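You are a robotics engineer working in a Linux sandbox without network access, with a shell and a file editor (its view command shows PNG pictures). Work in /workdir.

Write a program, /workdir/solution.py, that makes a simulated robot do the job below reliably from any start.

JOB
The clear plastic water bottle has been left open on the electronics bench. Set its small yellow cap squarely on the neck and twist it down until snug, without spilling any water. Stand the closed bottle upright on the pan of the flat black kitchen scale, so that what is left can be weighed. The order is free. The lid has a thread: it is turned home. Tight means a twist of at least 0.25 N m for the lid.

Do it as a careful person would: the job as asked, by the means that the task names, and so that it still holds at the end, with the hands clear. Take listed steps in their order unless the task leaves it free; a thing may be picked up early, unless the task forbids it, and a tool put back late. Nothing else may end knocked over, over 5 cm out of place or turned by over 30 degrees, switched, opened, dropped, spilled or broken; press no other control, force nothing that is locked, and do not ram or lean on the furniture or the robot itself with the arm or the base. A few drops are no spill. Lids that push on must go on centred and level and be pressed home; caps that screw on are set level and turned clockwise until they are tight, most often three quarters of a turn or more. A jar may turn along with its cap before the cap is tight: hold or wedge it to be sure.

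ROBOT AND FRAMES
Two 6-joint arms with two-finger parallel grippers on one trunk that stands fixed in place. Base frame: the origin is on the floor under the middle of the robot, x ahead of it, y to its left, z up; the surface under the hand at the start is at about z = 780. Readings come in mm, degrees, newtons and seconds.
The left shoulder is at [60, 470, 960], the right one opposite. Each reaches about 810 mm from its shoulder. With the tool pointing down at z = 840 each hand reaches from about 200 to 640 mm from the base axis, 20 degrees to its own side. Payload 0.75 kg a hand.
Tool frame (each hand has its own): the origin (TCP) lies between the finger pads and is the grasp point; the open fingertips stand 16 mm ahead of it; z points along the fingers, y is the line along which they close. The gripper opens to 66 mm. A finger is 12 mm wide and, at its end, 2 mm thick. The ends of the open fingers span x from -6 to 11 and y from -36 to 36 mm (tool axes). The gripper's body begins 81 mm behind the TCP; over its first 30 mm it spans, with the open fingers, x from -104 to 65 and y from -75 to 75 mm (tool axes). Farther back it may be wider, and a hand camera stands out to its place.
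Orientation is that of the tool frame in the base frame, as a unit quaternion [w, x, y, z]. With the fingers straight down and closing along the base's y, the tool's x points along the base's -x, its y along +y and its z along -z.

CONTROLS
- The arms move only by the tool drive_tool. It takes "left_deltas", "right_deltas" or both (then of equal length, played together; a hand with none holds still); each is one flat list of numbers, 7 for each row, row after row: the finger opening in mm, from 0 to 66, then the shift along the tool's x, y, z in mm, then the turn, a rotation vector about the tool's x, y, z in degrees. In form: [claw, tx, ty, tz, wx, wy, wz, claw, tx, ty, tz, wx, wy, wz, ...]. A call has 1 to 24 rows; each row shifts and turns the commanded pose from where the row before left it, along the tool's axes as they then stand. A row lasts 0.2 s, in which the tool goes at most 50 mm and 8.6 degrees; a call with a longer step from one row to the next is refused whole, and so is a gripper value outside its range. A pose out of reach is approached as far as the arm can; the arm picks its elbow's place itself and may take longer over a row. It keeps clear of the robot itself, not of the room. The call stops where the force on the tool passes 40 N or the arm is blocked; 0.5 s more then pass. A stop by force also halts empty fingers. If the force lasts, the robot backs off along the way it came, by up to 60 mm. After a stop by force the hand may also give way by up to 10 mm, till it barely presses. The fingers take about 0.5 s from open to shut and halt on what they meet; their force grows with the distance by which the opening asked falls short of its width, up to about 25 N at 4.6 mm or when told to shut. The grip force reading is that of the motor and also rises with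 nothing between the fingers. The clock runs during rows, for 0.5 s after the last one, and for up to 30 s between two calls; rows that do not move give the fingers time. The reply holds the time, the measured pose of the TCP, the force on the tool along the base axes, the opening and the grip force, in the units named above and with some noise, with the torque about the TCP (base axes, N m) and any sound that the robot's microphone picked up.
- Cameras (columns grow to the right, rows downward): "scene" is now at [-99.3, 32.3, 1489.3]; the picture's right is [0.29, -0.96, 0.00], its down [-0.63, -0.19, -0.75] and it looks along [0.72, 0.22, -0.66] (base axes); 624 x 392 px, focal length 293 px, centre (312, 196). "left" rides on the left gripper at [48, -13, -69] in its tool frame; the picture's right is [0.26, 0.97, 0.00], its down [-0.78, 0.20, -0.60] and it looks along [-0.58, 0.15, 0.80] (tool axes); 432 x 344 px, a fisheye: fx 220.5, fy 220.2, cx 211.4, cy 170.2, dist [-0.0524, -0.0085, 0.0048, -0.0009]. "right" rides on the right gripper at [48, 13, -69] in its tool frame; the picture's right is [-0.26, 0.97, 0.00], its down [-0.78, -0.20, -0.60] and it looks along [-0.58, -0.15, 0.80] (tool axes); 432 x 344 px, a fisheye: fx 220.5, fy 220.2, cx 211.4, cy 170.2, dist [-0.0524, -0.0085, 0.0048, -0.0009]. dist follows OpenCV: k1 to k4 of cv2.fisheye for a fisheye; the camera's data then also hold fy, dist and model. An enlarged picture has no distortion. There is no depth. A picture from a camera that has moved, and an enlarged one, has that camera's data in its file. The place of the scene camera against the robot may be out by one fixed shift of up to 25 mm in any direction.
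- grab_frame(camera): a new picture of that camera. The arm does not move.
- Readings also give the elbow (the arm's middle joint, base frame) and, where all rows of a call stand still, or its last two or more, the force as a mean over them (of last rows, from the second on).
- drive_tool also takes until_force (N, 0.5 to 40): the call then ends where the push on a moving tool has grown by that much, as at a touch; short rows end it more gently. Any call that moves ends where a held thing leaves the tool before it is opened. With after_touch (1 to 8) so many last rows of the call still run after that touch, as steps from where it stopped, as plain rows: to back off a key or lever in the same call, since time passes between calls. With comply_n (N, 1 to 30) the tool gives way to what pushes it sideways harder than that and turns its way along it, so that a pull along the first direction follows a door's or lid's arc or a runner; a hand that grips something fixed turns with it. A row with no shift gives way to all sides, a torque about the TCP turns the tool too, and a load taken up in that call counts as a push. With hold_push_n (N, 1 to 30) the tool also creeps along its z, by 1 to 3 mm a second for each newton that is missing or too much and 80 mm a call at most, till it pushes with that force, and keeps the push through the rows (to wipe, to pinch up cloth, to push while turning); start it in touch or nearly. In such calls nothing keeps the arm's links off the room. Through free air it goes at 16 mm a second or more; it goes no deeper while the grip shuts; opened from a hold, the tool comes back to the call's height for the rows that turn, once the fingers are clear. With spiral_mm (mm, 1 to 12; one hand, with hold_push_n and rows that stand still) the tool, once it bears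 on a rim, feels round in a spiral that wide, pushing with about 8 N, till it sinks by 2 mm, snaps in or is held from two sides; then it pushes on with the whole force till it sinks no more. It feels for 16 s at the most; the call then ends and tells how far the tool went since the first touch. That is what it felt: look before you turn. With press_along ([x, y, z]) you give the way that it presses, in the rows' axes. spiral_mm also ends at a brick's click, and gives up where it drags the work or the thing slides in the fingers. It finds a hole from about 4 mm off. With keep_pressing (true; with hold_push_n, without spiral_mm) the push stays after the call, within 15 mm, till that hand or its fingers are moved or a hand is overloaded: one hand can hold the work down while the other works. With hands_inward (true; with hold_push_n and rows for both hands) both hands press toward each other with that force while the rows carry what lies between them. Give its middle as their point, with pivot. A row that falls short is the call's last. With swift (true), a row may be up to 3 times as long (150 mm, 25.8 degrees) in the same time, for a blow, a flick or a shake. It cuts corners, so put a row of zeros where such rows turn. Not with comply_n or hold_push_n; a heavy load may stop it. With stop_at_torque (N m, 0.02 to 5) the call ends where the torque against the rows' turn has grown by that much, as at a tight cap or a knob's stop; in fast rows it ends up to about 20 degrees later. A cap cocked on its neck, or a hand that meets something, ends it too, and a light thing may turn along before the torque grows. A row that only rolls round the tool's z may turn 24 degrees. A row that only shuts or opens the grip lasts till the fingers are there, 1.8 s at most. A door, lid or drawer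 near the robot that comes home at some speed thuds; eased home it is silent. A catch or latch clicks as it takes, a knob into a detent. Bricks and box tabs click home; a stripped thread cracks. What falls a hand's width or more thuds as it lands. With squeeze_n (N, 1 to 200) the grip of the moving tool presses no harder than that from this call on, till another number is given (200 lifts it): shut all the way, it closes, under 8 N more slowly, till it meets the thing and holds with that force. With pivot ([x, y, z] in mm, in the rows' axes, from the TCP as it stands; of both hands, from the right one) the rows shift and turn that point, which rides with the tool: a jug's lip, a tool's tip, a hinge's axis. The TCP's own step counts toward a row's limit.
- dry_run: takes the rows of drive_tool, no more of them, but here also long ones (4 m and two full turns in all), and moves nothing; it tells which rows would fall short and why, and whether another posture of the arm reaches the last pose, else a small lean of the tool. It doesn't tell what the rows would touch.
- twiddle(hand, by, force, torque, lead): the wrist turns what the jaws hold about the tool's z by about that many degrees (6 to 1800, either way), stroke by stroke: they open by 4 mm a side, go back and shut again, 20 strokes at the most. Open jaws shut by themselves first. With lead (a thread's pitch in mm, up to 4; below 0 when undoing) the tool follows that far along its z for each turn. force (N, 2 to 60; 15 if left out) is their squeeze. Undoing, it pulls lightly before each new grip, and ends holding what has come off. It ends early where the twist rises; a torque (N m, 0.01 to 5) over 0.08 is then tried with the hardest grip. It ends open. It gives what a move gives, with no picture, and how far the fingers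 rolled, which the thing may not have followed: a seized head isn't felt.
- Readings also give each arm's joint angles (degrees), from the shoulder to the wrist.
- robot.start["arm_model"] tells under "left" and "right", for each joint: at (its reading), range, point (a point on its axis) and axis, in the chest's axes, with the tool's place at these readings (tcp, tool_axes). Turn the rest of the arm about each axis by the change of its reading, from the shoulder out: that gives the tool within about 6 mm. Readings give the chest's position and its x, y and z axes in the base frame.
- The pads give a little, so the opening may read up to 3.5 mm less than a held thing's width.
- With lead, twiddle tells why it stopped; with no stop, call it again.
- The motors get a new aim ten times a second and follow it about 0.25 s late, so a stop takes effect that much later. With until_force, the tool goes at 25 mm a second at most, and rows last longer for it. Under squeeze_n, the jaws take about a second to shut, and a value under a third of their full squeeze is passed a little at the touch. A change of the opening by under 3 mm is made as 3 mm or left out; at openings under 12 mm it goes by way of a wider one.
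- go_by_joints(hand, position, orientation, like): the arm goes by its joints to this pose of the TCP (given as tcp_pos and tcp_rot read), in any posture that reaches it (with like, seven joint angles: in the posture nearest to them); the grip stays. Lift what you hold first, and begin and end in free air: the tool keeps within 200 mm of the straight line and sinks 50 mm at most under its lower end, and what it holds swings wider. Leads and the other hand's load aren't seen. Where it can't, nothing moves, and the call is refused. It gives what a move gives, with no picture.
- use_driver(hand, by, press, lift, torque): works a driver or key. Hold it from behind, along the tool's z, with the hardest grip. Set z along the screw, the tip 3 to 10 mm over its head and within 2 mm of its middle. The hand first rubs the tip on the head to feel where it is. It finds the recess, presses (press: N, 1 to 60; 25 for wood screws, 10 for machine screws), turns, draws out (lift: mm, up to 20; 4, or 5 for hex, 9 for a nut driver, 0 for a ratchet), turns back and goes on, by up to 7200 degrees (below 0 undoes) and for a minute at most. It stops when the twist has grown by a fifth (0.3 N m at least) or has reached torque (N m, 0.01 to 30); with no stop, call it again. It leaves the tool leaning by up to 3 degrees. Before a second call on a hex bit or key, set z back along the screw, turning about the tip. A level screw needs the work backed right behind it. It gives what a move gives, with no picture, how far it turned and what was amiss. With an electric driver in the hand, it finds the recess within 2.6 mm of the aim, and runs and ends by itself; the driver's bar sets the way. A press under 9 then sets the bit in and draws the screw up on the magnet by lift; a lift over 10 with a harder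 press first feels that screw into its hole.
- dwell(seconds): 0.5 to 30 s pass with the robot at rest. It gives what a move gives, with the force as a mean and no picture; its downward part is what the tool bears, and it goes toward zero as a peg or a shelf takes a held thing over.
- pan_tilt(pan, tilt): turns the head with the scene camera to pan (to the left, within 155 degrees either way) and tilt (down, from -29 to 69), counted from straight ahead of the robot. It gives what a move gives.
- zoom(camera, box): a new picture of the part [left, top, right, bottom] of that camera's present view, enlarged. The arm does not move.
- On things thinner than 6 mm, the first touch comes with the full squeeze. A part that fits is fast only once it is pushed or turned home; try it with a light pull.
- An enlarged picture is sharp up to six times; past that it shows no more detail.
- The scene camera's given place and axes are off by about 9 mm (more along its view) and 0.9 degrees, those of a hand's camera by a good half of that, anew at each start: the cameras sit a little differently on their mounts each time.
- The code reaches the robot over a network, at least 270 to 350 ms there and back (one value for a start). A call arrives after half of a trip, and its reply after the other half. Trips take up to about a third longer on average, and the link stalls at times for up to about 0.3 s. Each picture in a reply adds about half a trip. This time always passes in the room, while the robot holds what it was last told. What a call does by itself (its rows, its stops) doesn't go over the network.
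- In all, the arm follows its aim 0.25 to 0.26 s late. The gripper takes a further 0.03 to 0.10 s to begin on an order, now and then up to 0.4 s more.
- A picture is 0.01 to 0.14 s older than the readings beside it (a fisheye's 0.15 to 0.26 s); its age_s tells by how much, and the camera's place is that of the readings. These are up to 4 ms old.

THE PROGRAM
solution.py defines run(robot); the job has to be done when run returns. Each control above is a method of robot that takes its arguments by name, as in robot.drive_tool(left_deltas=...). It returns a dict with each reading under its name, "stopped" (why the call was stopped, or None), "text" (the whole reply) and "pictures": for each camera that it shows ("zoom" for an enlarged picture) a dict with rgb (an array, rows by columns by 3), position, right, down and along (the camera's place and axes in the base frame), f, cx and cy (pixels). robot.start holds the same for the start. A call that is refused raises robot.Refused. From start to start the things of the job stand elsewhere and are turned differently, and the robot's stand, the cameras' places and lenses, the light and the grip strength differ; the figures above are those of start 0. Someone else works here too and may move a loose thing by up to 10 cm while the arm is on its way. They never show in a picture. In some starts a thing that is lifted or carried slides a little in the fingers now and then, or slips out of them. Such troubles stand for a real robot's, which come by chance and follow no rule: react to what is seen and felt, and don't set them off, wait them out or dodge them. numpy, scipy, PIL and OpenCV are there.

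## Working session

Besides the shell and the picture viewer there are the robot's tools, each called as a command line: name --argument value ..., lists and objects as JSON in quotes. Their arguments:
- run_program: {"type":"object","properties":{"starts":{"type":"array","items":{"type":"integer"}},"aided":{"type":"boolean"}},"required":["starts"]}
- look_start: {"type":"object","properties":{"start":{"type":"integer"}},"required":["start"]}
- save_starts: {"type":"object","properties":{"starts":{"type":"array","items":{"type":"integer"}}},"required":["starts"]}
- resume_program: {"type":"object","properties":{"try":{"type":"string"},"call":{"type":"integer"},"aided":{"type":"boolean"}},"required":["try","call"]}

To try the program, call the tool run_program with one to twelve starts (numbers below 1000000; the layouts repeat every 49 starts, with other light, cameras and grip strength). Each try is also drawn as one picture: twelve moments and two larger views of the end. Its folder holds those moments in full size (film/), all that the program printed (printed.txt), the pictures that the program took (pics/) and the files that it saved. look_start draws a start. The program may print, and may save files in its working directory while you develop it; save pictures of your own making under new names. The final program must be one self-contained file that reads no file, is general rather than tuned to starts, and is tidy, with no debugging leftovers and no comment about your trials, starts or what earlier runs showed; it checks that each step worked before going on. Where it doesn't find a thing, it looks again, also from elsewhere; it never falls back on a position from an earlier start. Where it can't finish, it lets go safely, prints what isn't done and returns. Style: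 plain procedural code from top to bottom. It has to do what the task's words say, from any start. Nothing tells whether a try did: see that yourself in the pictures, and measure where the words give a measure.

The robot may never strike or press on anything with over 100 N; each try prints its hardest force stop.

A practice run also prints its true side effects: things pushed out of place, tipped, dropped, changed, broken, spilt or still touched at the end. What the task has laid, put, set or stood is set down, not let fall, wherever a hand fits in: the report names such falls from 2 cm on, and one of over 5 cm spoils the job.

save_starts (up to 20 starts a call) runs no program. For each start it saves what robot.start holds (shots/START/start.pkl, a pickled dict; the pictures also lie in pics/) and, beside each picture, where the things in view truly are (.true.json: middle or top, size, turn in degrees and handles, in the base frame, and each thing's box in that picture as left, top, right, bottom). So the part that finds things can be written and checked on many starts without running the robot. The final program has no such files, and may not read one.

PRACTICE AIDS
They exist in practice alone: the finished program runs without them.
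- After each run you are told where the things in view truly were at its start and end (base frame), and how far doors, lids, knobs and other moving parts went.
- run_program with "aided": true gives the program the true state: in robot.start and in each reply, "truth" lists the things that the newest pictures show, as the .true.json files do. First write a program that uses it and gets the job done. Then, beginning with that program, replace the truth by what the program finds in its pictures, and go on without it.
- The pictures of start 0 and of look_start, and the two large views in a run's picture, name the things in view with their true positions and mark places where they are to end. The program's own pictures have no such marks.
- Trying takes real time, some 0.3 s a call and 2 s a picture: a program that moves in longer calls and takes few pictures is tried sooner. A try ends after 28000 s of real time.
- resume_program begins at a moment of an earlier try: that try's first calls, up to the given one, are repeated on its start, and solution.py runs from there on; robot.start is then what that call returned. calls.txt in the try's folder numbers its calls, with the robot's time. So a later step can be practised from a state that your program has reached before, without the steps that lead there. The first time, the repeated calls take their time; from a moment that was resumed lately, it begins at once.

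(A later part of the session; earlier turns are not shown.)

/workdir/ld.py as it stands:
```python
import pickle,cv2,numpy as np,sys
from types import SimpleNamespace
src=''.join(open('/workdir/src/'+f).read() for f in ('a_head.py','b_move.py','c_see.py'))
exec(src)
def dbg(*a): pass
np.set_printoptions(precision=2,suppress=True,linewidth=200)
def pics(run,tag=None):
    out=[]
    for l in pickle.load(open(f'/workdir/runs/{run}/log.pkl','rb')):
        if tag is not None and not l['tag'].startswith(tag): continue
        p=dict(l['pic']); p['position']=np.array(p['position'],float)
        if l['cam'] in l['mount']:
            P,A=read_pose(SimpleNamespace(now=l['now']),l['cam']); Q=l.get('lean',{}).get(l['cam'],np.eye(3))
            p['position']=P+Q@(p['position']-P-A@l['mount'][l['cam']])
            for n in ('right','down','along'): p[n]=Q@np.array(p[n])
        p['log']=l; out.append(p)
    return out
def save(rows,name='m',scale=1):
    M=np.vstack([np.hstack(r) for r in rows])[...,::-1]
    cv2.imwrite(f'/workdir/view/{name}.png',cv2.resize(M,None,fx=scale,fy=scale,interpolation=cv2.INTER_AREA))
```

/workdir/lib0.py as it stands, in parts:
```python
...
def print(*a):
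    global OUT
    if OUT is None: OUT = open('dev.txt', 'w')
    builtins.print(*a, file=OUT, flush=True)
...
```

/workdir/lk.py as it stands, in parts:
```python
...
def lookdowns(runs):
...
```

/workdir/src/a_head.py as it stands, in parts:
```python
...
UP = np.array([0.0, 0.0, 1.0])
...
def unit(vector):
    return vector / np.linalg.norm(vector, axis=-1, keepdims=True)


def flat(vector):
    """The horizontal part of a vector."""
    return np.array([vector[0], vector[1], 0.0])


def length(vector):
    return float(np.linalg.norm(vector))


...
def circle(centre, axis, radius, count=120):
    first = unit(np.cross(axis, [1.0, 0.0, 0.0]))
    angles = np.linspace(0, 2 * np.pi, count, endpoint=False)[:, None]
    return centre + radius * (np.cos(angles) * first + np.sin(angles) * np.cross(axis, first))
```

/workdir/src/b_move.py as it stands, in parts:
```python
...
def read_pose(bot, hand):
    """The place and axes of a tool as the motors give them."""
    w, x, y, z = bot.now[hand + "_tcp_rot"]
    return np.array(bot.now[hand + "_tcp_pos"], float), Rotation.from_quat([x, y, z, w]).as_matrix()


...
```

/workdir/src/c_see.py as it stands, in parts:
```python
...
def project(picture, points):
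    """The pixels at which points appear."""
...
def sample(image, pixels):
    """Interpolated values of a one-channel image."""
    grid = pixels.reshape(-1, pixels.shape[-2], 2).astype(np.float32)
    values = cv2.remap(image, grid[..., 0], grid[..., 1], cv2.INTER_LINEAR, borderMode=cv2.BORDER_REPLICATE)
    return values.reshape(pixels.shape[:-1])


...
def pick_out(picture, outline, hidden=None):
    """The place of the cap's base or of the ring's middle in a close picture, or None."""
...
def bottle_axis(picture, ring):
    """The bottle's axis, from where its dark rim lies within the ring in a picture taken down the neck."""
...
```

View /workdir/view/m.png

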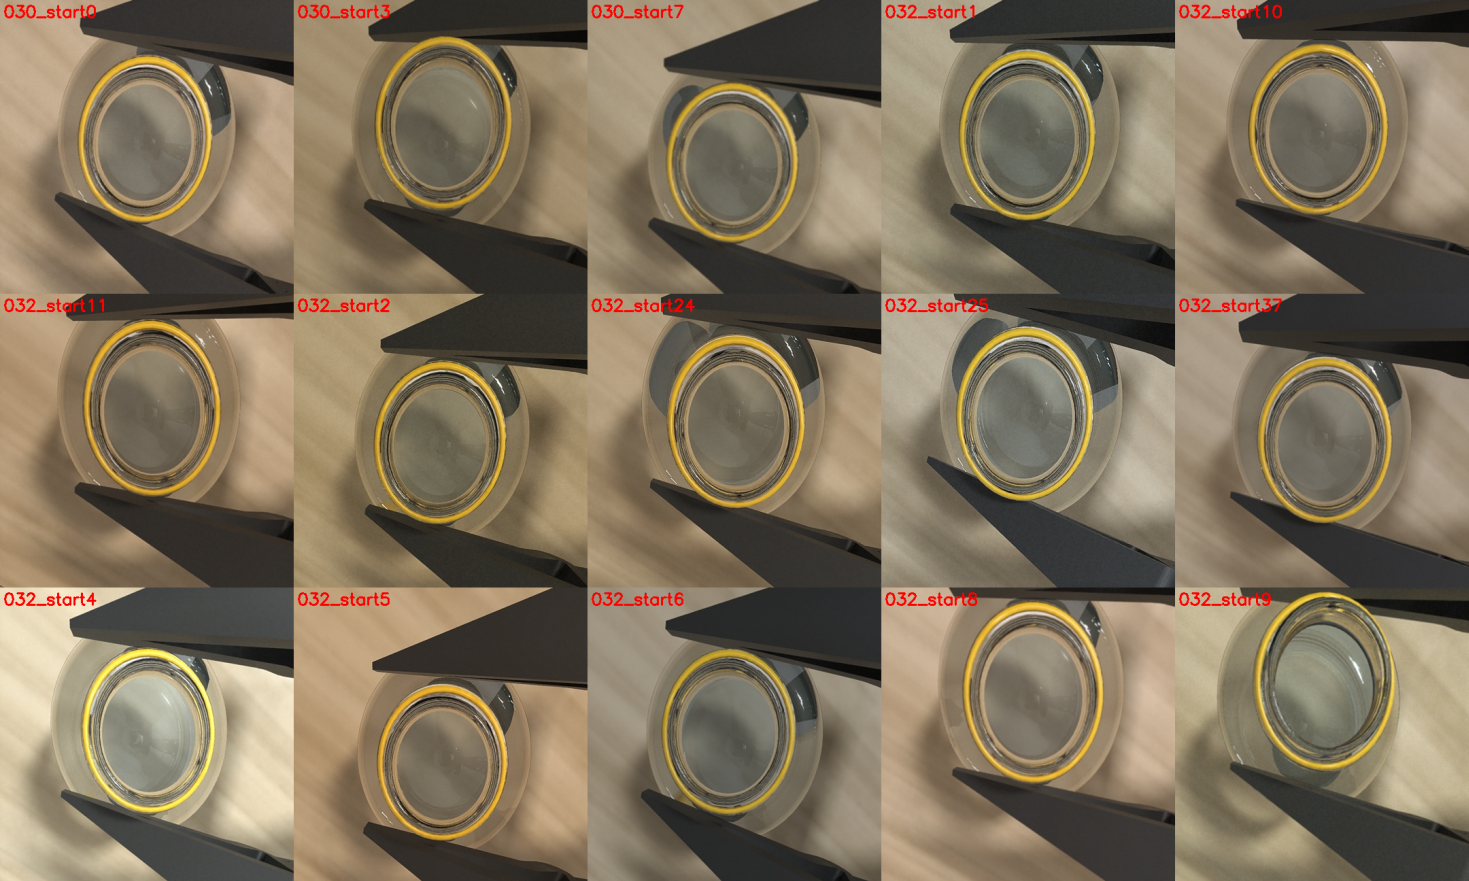

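```bash
cd /workdir && cat > lk2.py <<'E'
exec(open('ld.py').read())
D=pickle.load(open('view/lookdowns.pkl','rb'))
def body_axis(picture, ring, depth=55.):
    grey = np.log(cv2.GaussianBlur(picture["rgb"].astype(np.float32).mean(2), (0, 0), 1.2) + 8)
    spokes = circle(np.zeros(3), UP, 1.0, 120)
    body, radius = ring - depth * UP, 31.5
    for span, side in ((9, 0.7), (0.8, 0.45)):
        ticks = np.linspace(-span, span, 37 if span>2 else 11)
        x, y, wider = (part.ravel() for part in np.meshgrid(ticks, ticks, np.linspace(-1,1,5)*min(span,1)))
        middles = body + np.column_stack([x, y, 0 * x])
        inner, outer = (sample(grey, project(picture, middles[:, None] + spokes * (radius + wider + s)[:, None, None])) for s in (-side, side))
        score = np.clip(outer - inner, -0.03, 0.09).mean(1)
        body, radius = middles[score.argmax()], radius + wider[score.argmax()]
    return unit(ring - body), radius, score.max(), body
ims=[]
import time
for run,c,p,nxt in D:
    ring=pick_out(p,ring_outline)
    if ring is None: print(run,c,'no ring'); continue
    a=bottle_axis(p,ring); t=time.time(); b,r,sc,body=body_axis(p,ring); t=time.time()-t
    Q=p['log']['lean']['right']; d=lambda v: np.degrees((Q.T@v)[:2])
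    extra=''
    if nxt is not None and nxt['log']['call']==c+1:
        # same pose: cap seen in the next picture, which has the newer lean
        Q2=nxt['log']['lean']['right']; cap=pick_out(nxt,cap_outline)
        T={x['name']:x for x in p['log']['truth']}; T.update({x['name']:x for x in nxt['log']['truth']})
        if cap is not None and 'lid' in T:
            P,_=read_pose(SimpleNamespace(now=p['log']['now']),'right')
            m=Q2.T@(cap+6.5*UP-P)-Q.T@(ring-P); tv=np.array(T['lid']['centre'])-np.array([*T['water bottle']['centre'][:2],977])
            u=unit(flat(tv)); e=np.degrees(np.arctan2(tv[2],length(flat(tv)))-np.arctan2(m[2],length(flat(m))))
            extra='| along: true %.1f rim %.1f body %.1f  tilt %s'%(e,d(a)@u[:2],d(b)@u[:2],T['water bottle']['tilt'])
    print(run,c,'rim',d(a),'body',d(b),'r %.1f s %.3f'%(r,sc),extra)
    im=p['rgb'].copy()
    for q in project(p,circle(body,UP,r+1.2,40)): cv2.circle(im,tuple(int(v) for v in q),1,(255,0,0),-1)
    ims.append(im)
print(t)
ims=ims[::2][:15]+ims[-4:]; ims+=[ims[0]*0]*(-len(ims)%5)
save([ims[i:i+5] for i in range(0,len(ims),5)],scale=0.6)
E
python3 lk2.py
```

```text
030_start0 201 rim [ 1.8  -1.59] body [-0.87 -5.7 ] r 32.5 s 0.032 
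030_start0 204 rim [ 2.4  -2.19] body [-0.97 -5.05] r 32.1 s 0.033 | along: true 1.7 rim 0.8 body -3.6  tilt 0
030_start3 118 rim [ 0.73 -1.46] body [-2.25  1.73] r 32.0 s 0.037 
030_start3 120 rim [-0.86 -1.2 ] body [ -3.88 -10.18] r 30.1 s 0.038 | along: true 0.1 rim -1.2 body -7.3  tilt 1
030_start7 204 rim [-0.86 -1.93] body [-2.43  1.91] r 32.5 s 0.036 
030_start7 208 rim [-2.45 -2.19] body [-2.77  1.71] r 32.0 s 0.035 | along: true -0.5 rim -3.3 body -1.1  tilt 0
032_start1 183 rim [ 0.6  -0.86] body [-0.89 -4.82] r 33.3 s 0.034 
032_start1 186 rim [ 0.73 -0.86] body [-1.65 -4.14] r 32.5 s 0.036 | along: true 1.9 rim 0.3 body -3.3  tilt 0
032_start10 197 rim [ 1.93 -1.46] body [-1.89 -8.61] r 30.1 s 0.038 
032_start10 201 rim [ 2.53 -0.47] body [ 2.66 -1.98] r 30.1 s 0.034 | along: true 2.5 rim 2.1 body 1.5  tilt 0
032_start11 328 rim [-0.26  2.79] body [2.27 2.93] r 31.0 s 0.036 
032_start11 330 rim [0.26 2.53] body [-2.86  0.35] r 31.6 s 0.033 | along: true 3.2 rim 1.5 body -2.3  tilt 0
032_start2 224 rim [ 1.46 -3.05] body [ 1.4  -0.52] r 31.0 s 0.038 
032_start2 226 rim [ 1.59 -2.19] body [ 5.41 -6.14] r 32.5 s 0.034 | along: true 1.8 rim 0.7 body 2.7  tilt 0
032_start24 170 rim [0.13 1.07] body [3.82 1.89] r 31.1 s 0.031 
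032_start24 172 rim [0.26 1.2 ] body [1.9 1.4] r 30.1 s 0.033 | along: true 2.5 rim 0.9 body 2.4  tilt 0
032_start25 263 rim [ 1.8 -0.6] body [ 1.18 -5.21] r 32.9 s 0.033 
032_start25 266 rim [ 2.4  -1.67] body [ 1.96 -3.55] r 31.6 s 0.034 | along: true 2.3 rim 0.9 body -0.5  tilt 1
032_start37 181 rim [-0.6  0. ] body [-0.52  5.72] r 32.1 s 0.032 | along: true 143.2 rim -0.5 body 2.6  tilt 0
032_start37 182 rim [-0.47  0.26] body [-0.6   5.72] r 32.1 s 0.034 | along: true 2.1 rim -0.3 body 2.6  tilt 0
032_start4 166 rim [-2.06  1.2 ] body [-3.97  1.54] r 30.6 s 0.036 
032_start4 168 rim [-2.79  1.93] body [0.73 2.92] r 32.1 s 0.034 | along: true 1.3 rim -1.4 body 2.1  tilt 0
032_start5 168 rim [-1.85 -2.45] body [-4.16 -5.52] r 32.0 s 0.035 
032_start5 171 rim [-1.38 -2.45] body [ 2.31 -3.67] r 32.0 s 0.032 | along: true 0.3 rim -2.6 body -0.6  tilt 0
032_start6 152 rim [-0.13 -1.59] body [-4.95 -9.52] r 32.1 s 0.032 
032_start6 155 rim [-0.26 -2.58] body [-5.27 -8.77] r 32.5 s 0.035 | along: true 0.1 rim -1.6 body -9.1  tilt 0
032_start8 184 rim [0.47 1.72] body [-1.56 -0.87] r 31.6 s 0.032 
032_start8 187 rim [0.6  1.64] body [-1.28 -0.71] r 31.5 s 0.031 | along: true 1.9 rim 1.2 body -1.5  tilt 0
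032_start9 118 rim [0.73 0.86] body [-4.83  1.72] r 31.5 s 0.039 
032_start9 120 rim [3.91 1.72] body [-4.81  1.38] r 31.1 s 0.041 | along: true -1.8 rim 4.2 body -3.4  tilt 1
032_start9 549 rim [3.9  1.72] body [-4.06  2.08] r 29.7 s 0.041 
032_start9 552 rim [3.9  1.72] body [-5.05  1.4 ] r 29.7 s 0.042 | along: true 0.7 rim 4.2 body -3.7  tilt 0
0.10408473014831543
```

```bash
cd /workdir && ls && wc -l src/*.py && cat src/a_head.py src/b_move.py
```

```text
__pycache__
an1.py
an10.py
an2.py
an3.py
an4.py
an5.py
an6.py
an7.py
an8.py
an9.py
cv.py
dv.py
e1.py
e10.py
e11.py
e12.py
e13.py
e14.py
e15.py
e16.py
e17.py
e18.py
e19.py
e2.py
e20.py
e3.py
e4.py
e5.py
e6.py
e7.py
e8.py
e9.py
ed.py
ev.py
kin.py
ld.py
lib0.py
lk.py
lk2.py
mk.sh
mont.py
pics
plot.py
runs
sc1.py
shots
solution.py
src
src_v1
start0
view
vis0.py
wv.py
  103 src/a_head.py
  102 src/b_move.py
  363 src/c_see.py
  276 src/d_job.py
   55 src/dev.py
  103 src/e_seat.py
   50 src/e_turn.py
   80 src/e_weigh.py
 1132 total
"""Screw the yellow cap onto the open water bottle and stand the bottle on the kitchen scale.

The left hand holds the bottle by its shoulder, the right hand screws the cap on from above and then
carries the closed bottle to the scale. Units are mm, degrees, N and N m; places are in the base frame.
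"""
from types import SimpleNamespace

import cv2
import numpy as np
from scipy.optimize import least_squares
from scipy.spatial.transform import Rotation

UP = np.array([0.0, 0.0, 1.0])
SHOULDER = {"left": np.array([60.0, 470.0, 960.0]), "right": np.array([60.0, -470.0, 960.0])}
WRIST_TO_TCP = 200.0
FINGER_X = 2.5
CAP_IN_TOOL = np.array([1.8, 0.0, 17.0])
TABLE = 780.0

CAP_RADIUS = 15.35
CAP_HEIGHT = 13.0
CAP_PROFILE = [(CAP_RADIUS, 0.3), (CAP_RADIUS, 11.3), (14.9, 12.5), (13.8, CAP_HEIGHT)]
RING_RADIUS = 15.25
RING_HEIGHT = 197.0
RIM_ABOVE_RING = 12.2
MOUTH_RADIUS = 11.1
CAP_ABOVE_FOOT = 204.0
SCALE_SIZE = (220.0, 170.0)
SCALE_HEIGHT = 18.0
PAN_BEHIND_MIDDLE = 18.0
DISPLAY_BEFORE_MIDDLE = 70.0

WORK_SPOT = np.array([340.0, -125.0, TABLE])
CAP_SPOT = np.array([485.0, -218.0, TABLE])
LOOK_OUTS = np.array([[390.0, -260.0, 1090.0], [330.0, -130.0, 1110.0]])
NECK_GRIP = 3.0
CLOSED_GRIP = 7.0
SHOULDER_GRIP = 28.0
CARRY_HEIGHT = 21.0
SCALE_CARRY_HEIGHT = 47.0
TOP_DOWN_REACH = 590.0
BOTTLE_STATIONS = [(110, 15), (70, 0), (35, -5)]
SEAT_OFFSETS = [(0, 0), (0, 0), (-0.9, 0), (0.9, 0), (0, -0.9), (0, 0.9), (0, 0),
                (-1.1, -1.1), (1.1, 1.1), (-1.1, 1.1), (1.1, -1.1), (-1.8, 0), (1.8, 0)]
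STROKE = 91.0
SNUG_TWIST = 0.28
FIRM_TWIST = 0.38
HEAD_POSES = [(0, 44), (-12, 36), (18, 48), (-18, 52), (0, 58)]
PARK = {"left": np.array([350.0, 360.0, 1100.0]), "right": np.array([330.0, -360.0, 1100.0])}


class GiveUp(Exception):
    """The job cannot be finished."""


# ---------------------------------------------------------------- geometry

def unit(vector):
    return vector / np.linalg.norm(vector, axis=-1, keepdims=True)


def flat(vector):
    """The horizontal part of a vector."""
    return np.array([vector[0], vector[1], 0.0])


def length(vector):
    return float(np.linalg.norm(vector))


def rotation(degrees):
    return Rotation.from_rotvec(np.radians(degrees)).as_matrix()


def turn_between(first, second):
    """The rotation vector, in base axes, that takes one orientation to the other."""
    return np.degrees(Rotation.from_matrix(second @ first.T).as_rotvec())


def outward(hand, place):
    """The level direction from a hand's shoulder to a place."""
    return unit(flat(place - SHOULDER[hand]))


def facing(hand, place, pitch):
    """Tool axes in line with the arm, with the fingers pitched down by so many degrees."""
    ahead = outward(hand, place)
    across = np.cross(UP, ahead)
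    along = rotation(pitch * across) @ ahead
    return np.column_stack([np.cross(across, along), across, along])


def within_reach(place, distance):
    """A place drawn in toward the right shoulder until it is at most that far from it, at height zero."""
    return flat(place) - max(0, length(flat(place - SHOULDER["right"])) - distance) * outward("right", place)


def circle(centre, axis, radius, count=120):
    first = unit(np.cross(axis, [1.0, 0.0, 0.0]))
    angles = np.linspace(0, 2 * np.pi, count, endpoint=False)[:, None]
    return centre + radius * (np.cos(angles) * first + np.sin(angles) * np.cross(axis, first))


# ---------------------------------------------------------------- motion

def read_pose(bot, hand):
    """The place and axes of a tool as the motors give them."""
    w, x, y, z = bot.now[hand + "_tcp_rot"]
    return np.array(bot.now[hand + "_tcp_pos"], float), Rotation.from_quat([x, y, z, w]).as_matrix()


def pose(bot, hand):
    """The place and axes of a tool, corrected for the lean that its camera has shown."""
    place, axes = read_pose(bot, hand)
    return place, bot.lean[hand] @ axes


def drive(bot, hand, steps, **options):
    """Play (shift, turn) steps given in base axes. Returns whether all of them ran."""
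    for first in range(0, len(steps), 24):
        place, axes = bot.aim[hand]
        rows = []
        for shift, turn in steps[first:first + 24]:
            rows += [bot.jaw[hand], *(shift @ axes), *(turn @ axes)]
            place, axes = place + shift, rotation(turn) @ axes
        bot.now = bot.robot.drive_tool(**{hand + "_deltas": [float(x) for x in rows]}, **options)
        if bot.now["stopped"] or "commanded pose is now" in bot.now["text"]:
            bot.aim[hand] = read_pose(bot, hand)
            return False
        bot.aim[hand] = place, axes
    return True


def shift_by(bot, hand, shift, turn=np.zeros(3), step=25.0, **options):
    """Shift and turn the commanded pose evenly, by at most `step` mm a row."""
    count = int(np.ceil(max(length(shift) / step, length(turn) / min(6.0, step / 3), 1)))
    return drive(bot, hand, [(shift / count, turn / count)] * count + [(np.zeros(3), np.zeros(3))], **options)


def move(bot, hand, place, axes, step=25.0):
    """Command a pose; joint friction leaves the tool up to about a centimetre from it."""
    aim_place, aim_axes = bot.aim[hand]
    return shift_by(bot, hand, place - aim_place, turn_between(aim_axes, axes), step)


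def nudge(bot, hand, shift):
    """Make a small shift with base, elbow and wrist alone, since the shoulder sticks by far the most."""
    place, axes = pose(bot, hand)
    across = np.cross(UP, outward(hand, place))
    hinges = np.array([UP, across, across])
    levers = place - np.array([SHOULDER[hand], bot.now[hand + "_elbow"], place - WRIST_TO_TCP * axes[:, 2]])
    angles = np.linalg.solve(np.cross(hinges, levers).T, shift)
    return shift_by(bot, hand, shift, np.degrees(angles @ hinges), step=4.0)


def reach(bot, hand, place, axes, within=1.0, step=15.0):
    """Bring the measured tool to a pose by repeated corrections. Returns whether it got there."""
    for _ in range(7):
        now_place, now_axes = pose(bot, hand)
        miss = place - now_place
        if length(miss) < within:
            return True
        if length(miss) < 6:
            nudge(bot, hand, 0.8 * miss)
        elif not shift_by(bot, hand, miss, turn_between(now_axes, axes), step):
            return False
    return length(place - pose(bot, hand)[0]) < within + 2


def is_level(bot, hand):
    """Whether the fingers point ahead rather than down."""
    return pose(bot, hand)[1][2, 2] > -0.5


def park(bot, hand):
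    """Rise clear of the bottle and go to the parking place."""
    place, axes = bot.aim[hand]
    if not is_level(bot, hand) and place[2] < 1050:
        move(bot, hand, within_reach(place, 470) + 1075 * UP, axes)
    move(bot, hand, PARK[hand], facing(hand, PARK[hand], 0 if is_level(bot, hand) else 90), step=40)


def park_level(bot, hand):
    """Go to the parking place and swing the fingers level there, with the camera under the hand."""
    park(bot, hand)
    bot.lean[hand] = np.eye(3)
    place = PARK[hand]
    axes = facing(hand, place, 0)
    x, y, z, w = (float(part) for part in Rotation.from_matrix(axes).as_quat())
    bot.now = bot.robot.go_by_joints(hand=hand, position=place.tolist(), orientation=[w, x, y, z],
                                     like=[20, -20, 0, 150, 0, -40, 0])
    bot.aim[hand] = place, axes


def set_jaws(bot, hand, opening, squeeze=200, rows=4):
    """Open or shut the fingers and return the width that they came to."""
    bot.jaw[hand] = opening
    drive(bot, hand, [(np.zeros(3), np.zeros(3))] * rows, squeeze_n=squeeze)
    return bot.now[hand + "_width"]


def wait(bot, seconds=0.5):
    bot.now = bot.robot.dwell(seconds=seconds)
```

```bash
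cd /workdir && cat src/c_see.py
```

```text
# ---------------------------------------------------------------- cameras

def camera_axes(picture):
    return np.array([picture["right"], picture["down"], picture["along"]])


def fisheye_gain(picture, angle):
    return 1 + sum(k * angle ** (2 * i + 2) for i, k in enumerate(picture["dist"]))


def project(picture, points):
    """The pixels at which points appear."""
    local = (points - picture["position"]) @ camera_axes(picture).T
    if picture.get("model") == "fisheye":
        radius = np.linalg.norm(local[..., :2], axis=-1, keepdims=True) + 1e-9
        angle = np.arctan2(radius, local[..., 2:])
        plane = local[..., :2] / radius * angle * fisheye_gain(picture, angle)
    else:
        plane = local[..., :2] / local[..., 2:]
    return plane * [picture["f"], picture.get("fy", picture["f"])] + [picture["cx"], picture["cy"]]


def rays(picture, pixels):
    """The unit directions in which pixels look."""
    plane = (pixels - np.array([picture["cx"], picture["cy"]])) / [picture["f"], picture.get("fy", picture["f"])]
    radius = np.linalg.norm(plane, axis=-1, keepdims=True) + 1e-9
    angle = np.arctan(radius)
    if picture.get("model") == "fisheye":
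        for _ in range(8):
            angle = radius / fisheye_gain(picture, angle)
    return np.concatenate([plane / radius * np.sin(angle), np.cos(angle)], -1) @ camera_axes(picture)


def at_height(picture, pixel, height):
    """The point at a given height that a pixel shows."""
    ray = rays(picture, pixel)
    return picture["position"] + ray * (height - picture["position"][2]) / ray[2]


def sample(image, pixels):
    """Interpolated values of a one-channel image."""
    grid = pixels.reshape(-1, pixels.shape[-2], 2).astype(np.float32)
    values = cv2.remap(image, grid[..., 0], grid[..., 1], cv2.INTER_LINEAR, borderMode=cv2.BORDER_REPLICATE)
    return values.reshape(pixels.shape[:-1])


def look(bot, camera, box=None):
    """A new picture, enlarged if a box is given, with a hand camera's place corrected."""
    if box is None:
        picture = dict(bot.robot.grab_frame(camera=camera)["pictures"][camera])
    else:
        picture = dict(bot.robot.zoom(camera=camera, box=[int(x) for x in box])["pictures"]["zoom"])
    picture["position"] = np.array(picture["position"], float)
    if camera != "scene":
        place, axes = pose(bot, camera)
        lean = bot.lean[camera]
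        picture["position"] = place + lean @ (picture["position"] - place) - axes @ bot.mount_error[camera]
        picture.update({name: lean @ picture[name] for name in ("right", "down", "along")})
    return picture


def present_view(bot, camera):
    """The data of a camera's whole view as it stands now, without taking a picture."""
    if camera == "scene":
        return bot.view["scene"]
    place, axes = pose(bot, camera)
    view = dict(bot.view[camera])
    view["position"] = place + axes @ (view["position"] - bot.mount_error[camera])
    view.update({name: axes @ view[name] for name in ("right", "down", "along")})
    return view


def close_up(bot, camera, place, radius):
    """An enlarged picture of a ball of that radius round a place."""
    view = present_view(bot, camera)
    size = np.array(view["rgb"].shape[1::-1])
    half = view["f"] * radius / length(place - view["position"])
    half = np.clip(half, size.min() / 12, size.min() / 2) * (size / size.min() if camera == "scene" else 1)
    middle = np.clip(project(view, place), half, size - half)
    return look(bot, camera, [*(middle - half), *(middle + half)])


def calibrate_camera(bot, hand):
    """Find how a hand's camera sits on its mount by matching the edges of the open fingertips."""
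    if bot.mount_quality[hand] > 0.85:
        return
    picture = look(bot, hand, [114, 70, 314, 210])
    place, axes = pose(bot, hand)
    points, tangents = [], []
    for side in (-1, 1):
        corners = np.array([[-7.4, 0, 5], [-4.95, 0, 16], [4.95, 0, 16], [4.95, 1.7, 16], [5.4, 9.2, 7]])
        corners = (corners + [FINGER_X, bot.now[hand + "_width"] / 2, 0]) * [1, side, 1]
        for start, end, count in zip(corners, corners[1:], (10, 12, 0, 10)):
            points += [start + share * (end - start) for share in np.linspace(0.1, 0.9, count)]
            tangents += [side * (end - start)] * count
    points = place + np.array(points) @ axes.T
    normals = unit(project(picture, points + 0.01 * np.array(tangents) @ axes.T) - project(picture, points))
    normals = normals @ [[0, -1], [1, 0]]
    error = np.zeros(3)
    for span, count, blur in ((10, 27, 0.55), (1.2, 11, 0.25), (0.3, 9, 0.2)):
        ticks = np.linspace(-span, span, count)
        trials = error + np.stack(np.meshgrid(ticks, ticks, 1.8 * ticks), -1).reshape(-1, 3) @ camera_axes(picture)
        pixels = project(picture, points + trials[:, None])
        blur *= picture["f"] / 100
        grey = np.log(cv2.GaussianBlur(picture["rgb"].astype(np.float32).mean(2), (0, 0), 0.8 * blur) + 8)
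        contrast = sample(grey, pixels + 1.3 * blur * normals) - sample(grey, pixels - 1.3 * blur * normals)
        best = np.sqrt(contrast.clip(0)).mean(1).argmax()
        error = trials[best]
    quality = np.mean(contrast[best] > 0.15)
    if quality > bot.mount_quality[hand]:
        bot.mount_error[hand] = bot.mount_error[hand] + error @ axes
        bot.mount_quality[hand] = quality
    dbg("calib", hand, error @ axes, quality)


# ---------------------------------------------------------------- yellow things

def yellowness(picture):
    """How pure the yellow of each pixel is (0 to 1), and how much yellow light it holds."""
    red, green, blue = cv2.split(cv2.GaussianBlur(picture["rgb"].astype(np.float32), (0, 0), 0.8))
    return (np.minimum(red, green) - blue) / (green + blue + 20), green - 1.2 * blue


def yellow_patches(picture, least_area, hidden=None):
    """The pixels of each patch that has the warm yellow of cap and ring, largest first."""
    rgb = picture["rgb"].astype(float)
    mask = (yellowness(picture)[0] > 0.26).astype(np.uint8)
    if hidden is not None:
        cv2.fillConvexPoly(mask, cv2.convexHull(project(picture, hidden).astype(np.int32)), 0)
    count, labels, stats, _ = cv2.connectedComponentsWithStats(mask)
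    patches = []
    for label in range(1, count):
        if stats[label, cv2.CC_STAT_AREA] >= least_area:
            red, green, _ = rgb[labels == label].mean(0)
            if 0.6 < green / red < 0.93:
                patches.append(np.argwhere(labels == label)[:, ::-1].astype(float))
    return sorted(patches, key=len, reverse=True)


def cap_outline(picture, base, axis, profile=CAP_PROFILE):
    """Points of the cap's silhouette, and the outward direction at each in the picture."""
    points = np.vstack([circle(base + height * axis, axis, radius) for radius, height in profile])
    pixels = project(picture, points)
    normals = circle(np.zeros(3), UP, 1.0, 90)[:, :2]
    return points[(pixels @ normals.T).argmax(0)], normals


def closed_outline(picture, base, axis):
    """The silhouette that the cap and the ring under it make together on the closed bottle."""
    return cap_outline(picture, base, axis, [(RING_RADIUS, RING_HEIGHT - CAP_ABOVE_FOOT - 1)] + CAP_PROFILE)


def ring_outline(picture, centre, axis):
    """Points of the ring that do not lie behind the neck, and the outward direction at each."""
    points = circle(centre, axis, RING_RADIUS)
    pixels = project(picture, points)
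    normals = unit(np.roll(pixels, -1, 0) - np.roll(pixels, 1, 0)) @ [[0, 1], [-1, 0]]
    toward = unit(np.cross(axis, np.cross(picture["position"] - centre, axis)))
    seen = (points - centre) @ toward > -0.45 * RING_RADIUS
    return points[seen], normals[seen]


def fit_yellow(picture, outline, centre, axis, free, spans=(2.5, 1.2, 0.6, 0.4)):
    """Fit the cap's edge or the ring's line to a picture.

    The first `free` of x, y, z and the two tilts are fitted, searching `spans` mm to either side.
    Returns the centre, the axis and the share of the outline that lies where it should.
    """
    purity, light = yellowness(picture)
    share = 0.0
    for span in spans:
        points, normals = outline(picture, centre, axis)
        pixels = project(picture, points)
        scale = picture["f"] / ((centre - picture["position"]) @ picture["along"])
        offsets = np.linspace(-span, span, 41) * scale

        def across(image, further):
            return sample(image, pixels[:, None] + (offsets + further)[:, None] * normals[:, None])

        if outline is not ring_outline:
            strength = across(light, -1.2) - across(light, 1.2)
            inside, outside = across(purity, -2 - 0.4 * scale), across(purity, 2 + 0.3 * scale)
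        else:
            side = 1 + 1.1 * scale
            strength = across(light, -side / 3) + across(light, side / 3) - across(light, -side) - across(light, side)
            inside, outside = across(purity, 0), np.maximum(across(purity, -side - 1), across(purity, side + 1))
        strength = strength * ((inside > 0.27) & (outside < 0.65 * inside))
        best = strength.argmax(1)
        good = (strength.max(1) > 4) & (best > 0) & (best < 40)
        if good.sum() < 12:
            return centre, axis, 0.0

        def moved(change):
            change = np.append(change, np.zeros(5 - free))
            return centre + change[:3], rotation(np.append(change[3:], 0))

        def misses(change):
            middle, tilt = moved(change)
            shifted = project(picture, middle + (points - centre) @ tilt.T) - pixels
            return ((shifted * normals).sum(1) - offsets[best])[good] / scale

        fit = least_squares(misses, np.zeros(free), loss="cauchy", f_scale=span / 3, x_scale=1.0)
        centre, tilt = moved(fit.x)
        axis = tilt @ axis
        share = np.sum(np.abs(fit.fun) < 0.15 + 0.7 / scale) / len(points)
    return centre, axis, share


def ball_round(picture, patch, radius):
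    """The middle of a ball of that radius that just covers a patch."""
    directions = rays(picture, cv2.convexHull(patch.astype(np.float32))[:, 0])
    middle = unit(directions.mean(0))
    first = unit(np.cross(middle, picture["down"]))
    basis = np.array([first, np.cross(middle, first)])
    plane = directions @ basis.T / (directions @ middle)[:, None]
    offset, spread = cv2.minEnclosingCircle((1000 * plane).astype(np.float32))
    return picture["position"] + unit(1000 * middle + offset @ basis) * radius * np.hypot(1, 1000 / spread)


def solid_core(patch):
    """A patch without the thin streaks of background that join it."""
    corner = patch.min(0) - 4
    mask = np.zeros((np.ptp(patch, axis=0) + 9).astype(int), np.uint8)
    mask[tuple((patch - corner).astype(int).T)] = 1
    mask = cv2.morphologyEx(mask, cv2.MORPH_CLOSE, np.ones((5, 5), np.uint8))
    size = 2 * int(0.55 * cv2.distanceTransform(mask, cv2.DIST_L2, 3).max()) + 1
    disc = cv2.getStructuringElement(cv2.MORPH_ELLIPSE, (size, size))
    return np.argwhere(cv2.morphologyEx(mask, cv2.MORPH_OPEN, disc)) + corner


def pick_out(picture, outline, hidden=None):
    """The place of the cap's base or of the ring's middle in a close picture, or None."""
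    for patch in yellow_patches(picture, 60, hidden)[:4]:
        radius, rise = {cap_outline: (16.6, 6.5), closed_outline: (18.0, 2.5), ring_outline: (16.0, 0)}[outline]
        guess = ball_round(picture, patch if outline is ring_outline else solid_core(patch), radius) - rise * UP
        centre, _, share = fit_yellow(picture, outline, guess, UP, 3, (4, 2, 1, 0.6, 0.4))
        dbg("pick_out", outline.__name__, len(patch), guess, centre, share)
        if share > 0.62:
            return centre
    return None


def bottle_axis(picture, ring):
    """The bottle's axis, from where its dark rim lies within the ring in a picture taken down the neck."""
    grey = np.log(cv2.GaussianBlur(picture["rgb"].astype(np.float32).mean(2), (0, 0), 0.8) + 8)
    spokes = circle(np.zeros(3), UP, 1.0, 90)
    mouth, radius = ring + RIM_ABOVE_RING * UP, MOUTH_RADIUS
    for span in (1.4, 0.25):
        ticks = np.linspace(-span, span, 19)
        x, y, wider = (part.ravel() for part in np.meshgrid(ticks, ticks, ticks[::2] / 2))
        middles = mouth + np.column_stack([x, y, 0 * x])
        inner, outer = (sample(grey, project(picture, middles[:, None] + spokes * (radius + wider + side)[:, None, None]))
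                        for side in (-0.25, 0.25))
        score = np.clip(inner - outer, -0.5, 0.5).mean(1)
        mouth, radius = middles[score.argmax()], radius + wider[score.argmax()]
    dbg("axis", (mouth - ring)[:2], radius, score.max())
    return unit(mouth - ring) if score.max() > 0.2 else UP


def neck_from_side(picture, near, within):
    """The middle of the yellow band nearest to a place, judged from the angle that its width takes up."""
    found = []
    for patch in yellow_patches(picture, 25):
        directions = rays(picture, patch)
        ahead = unit(flat(directions.mean(0)))
        bearings = np.arctan2(directions @ np.cross(UP, ahead), directions @ ahead)
        middle = (bearings.max() + bearings.min()) / 2
        distance = 15.7 / np.sin((np.ptp(bearings) + 1 / picture["f"]) / 2)
        aside = distance * np.sin(bearings - middle)
        to_wall = distance * np.cos(bearings - middle) - np.sqrt((15.7 ** 2 - aside ** 2).clip(0))
        rise = np.median(to_wall * directions[:, 2] / np.hypot(directions[:, 0], directions[:, 1]))
        centre = picture["position"] + distance * rotation(np.degrees(middle) * UP) @ ahead + rise * UP
        dbg("band", len(patch), centre)
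        if length(centre - near) < within and abs(centre[2] - near[2]) < 50:
            found.append(centre)
    return found[0] if found else None


# ---------------------------------------------------------------- searching the bench

def turn_head(bot, pan, tilt):
    if bot.head != (pan, tilt):
        bot.now = bot.robot.pan_tilt(pan=pan, tilt=tilt)
        bot.head = (pan, tilt)
        bot.view["scene"] = look(bot, "scene")


def middle_of_scene(bot):
    height, width = bot.view["scene"]["rgb"].shape[:2]
    return look(bot, "scene", [width / 4, height / 4, 3 * width / 4, 3 * height / 4])


def spot_in(bot, camera, picture, outline, height):
    """The place of the cap or the ring at about that height, checked in a close-up; None if it is not shown."""
    for patch in yellow_patches(picture, 15):
        if abs(ball_round(picture, patch, 16.0)[2] - height) < 130:
            guess = at_height(picture, patch.mean(0), height)
            centre = pick_out(close_up(bot, camera, guess, 40), outline)
            if centre is not None and abs(centre[2] - height) < 70:
                return centre
    return None


def search_bench(bot, outline, height):
    """Look for the cap or the ring with the head, and then with the right hand's camera; None if not seen."""
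    for pan, tilt in HEAD_POSES:
        turn_head(bot, pan, tilt)
        centre = spot_in(bot, "scene", middle_of_scene(bot), outline, height)
        if centre is not None:
            return centre
    if bot.jaw["right"] > 0 and not is_level(bot, "right"):
        for place in LOOK_OUTS:
            move(bot, "right", place, facing("right", place, 90))
            wait(bot)
            centre = spot_in(bot, "right", look(bot, "right"), outline, height)
            if centre is not None:
                break
        park(bot, "right")
    return centre


def match_scale(picture, near, within, yaws):
    """Match a dark oblong with a pale display, on a light bench, to the view from above round a place.

    Returns how well it fits (0 to 1), the middle of its pan and its yaw.
    """
    ticks = np.arange(-within - 165, within + 166, 3.0)
    grid = near + np.dstack(np.meshgrid(ticks, ticks, [0.0], indexing="ij"))
    grey = sample(cv2.GaussianBlur(picture["rgb"].astype(np.float32).mean(2), (0, 0), 1), project(picture, grid))
    dark = np.clip(2.6 - 4 * grey / np.percentile(grey, 75), 0, 1).astype(np.float32)
    x, y = 3.0 * np.mgrid[-55:56, -55:56]
    matches = []
    for yaw in yaws:
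        back = rotation(yaw * UP)[:, 0]
        along, across = x * back[0] + y * back[1], y * back[0] - x * back[1]
        outside = np.maximum(abs(along) - SCALE_SIZE[0] / 2, abs(across) - SCALE_SIZE[1] / 2)
        display = (abs(along + DISPLAY_BEFORE_MIDDLE) < 18) & (abs(across) < 30)
        black, border = (outside < 6) & ~display, (outside > 6) & (outside < 28)
        template = black / black.sum() - border / border.sum() - 0.15 * display / display.sum()
        score = cv2.filter2D(dark, -1, template.astype(np.float32))[55:-55, 55:-55]
        middle = grid[55:-55, 55:-55].reshape(-1, 3)[score.argmax()]
        matches.append((score.max(), middle + PAN_BEHIND_MIDDLE * back, yaw))
    dbg("scale", *max(matches, key=lambda match: match[0]))
    return max(matches, key=lambda match: match[0])


def find_scale(bot, bench):
    """The middle of the scale's pan and its yaw as the head sees them, given the height at which it sees the bench."""
    for pan, tilt in HEAD_POSES:
        turn_head(bot, pan, tilt)
        picture = middle_of_scene(bot)
        middle = at_height(picture, np.array([picture["cx"], picture["cy"]]), bench + SCALE_HEIGHT / 2)
        score, place, yaw = match_scale(picture, middle, 380, range(0, 360, 6))
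        if score > 0.62:
            return place, yaw
    raise GiveUp("the scale could not be found")


def follow_scale(bot, place, yaw):
    """Look at the scale again, which the bottle may partly hide. Returns its pan's middle and its yaw."""
    picture = close_up(bot, "scene", place, 230)
    score, new_place, new_yaw = match_scale(picture, place, 135, range(yaw - 48, yaw + 49, 6))
    return (new_place, new_yaw) if score > 0.45 and length(new_place - place) > 14 else (place, yaw)
```

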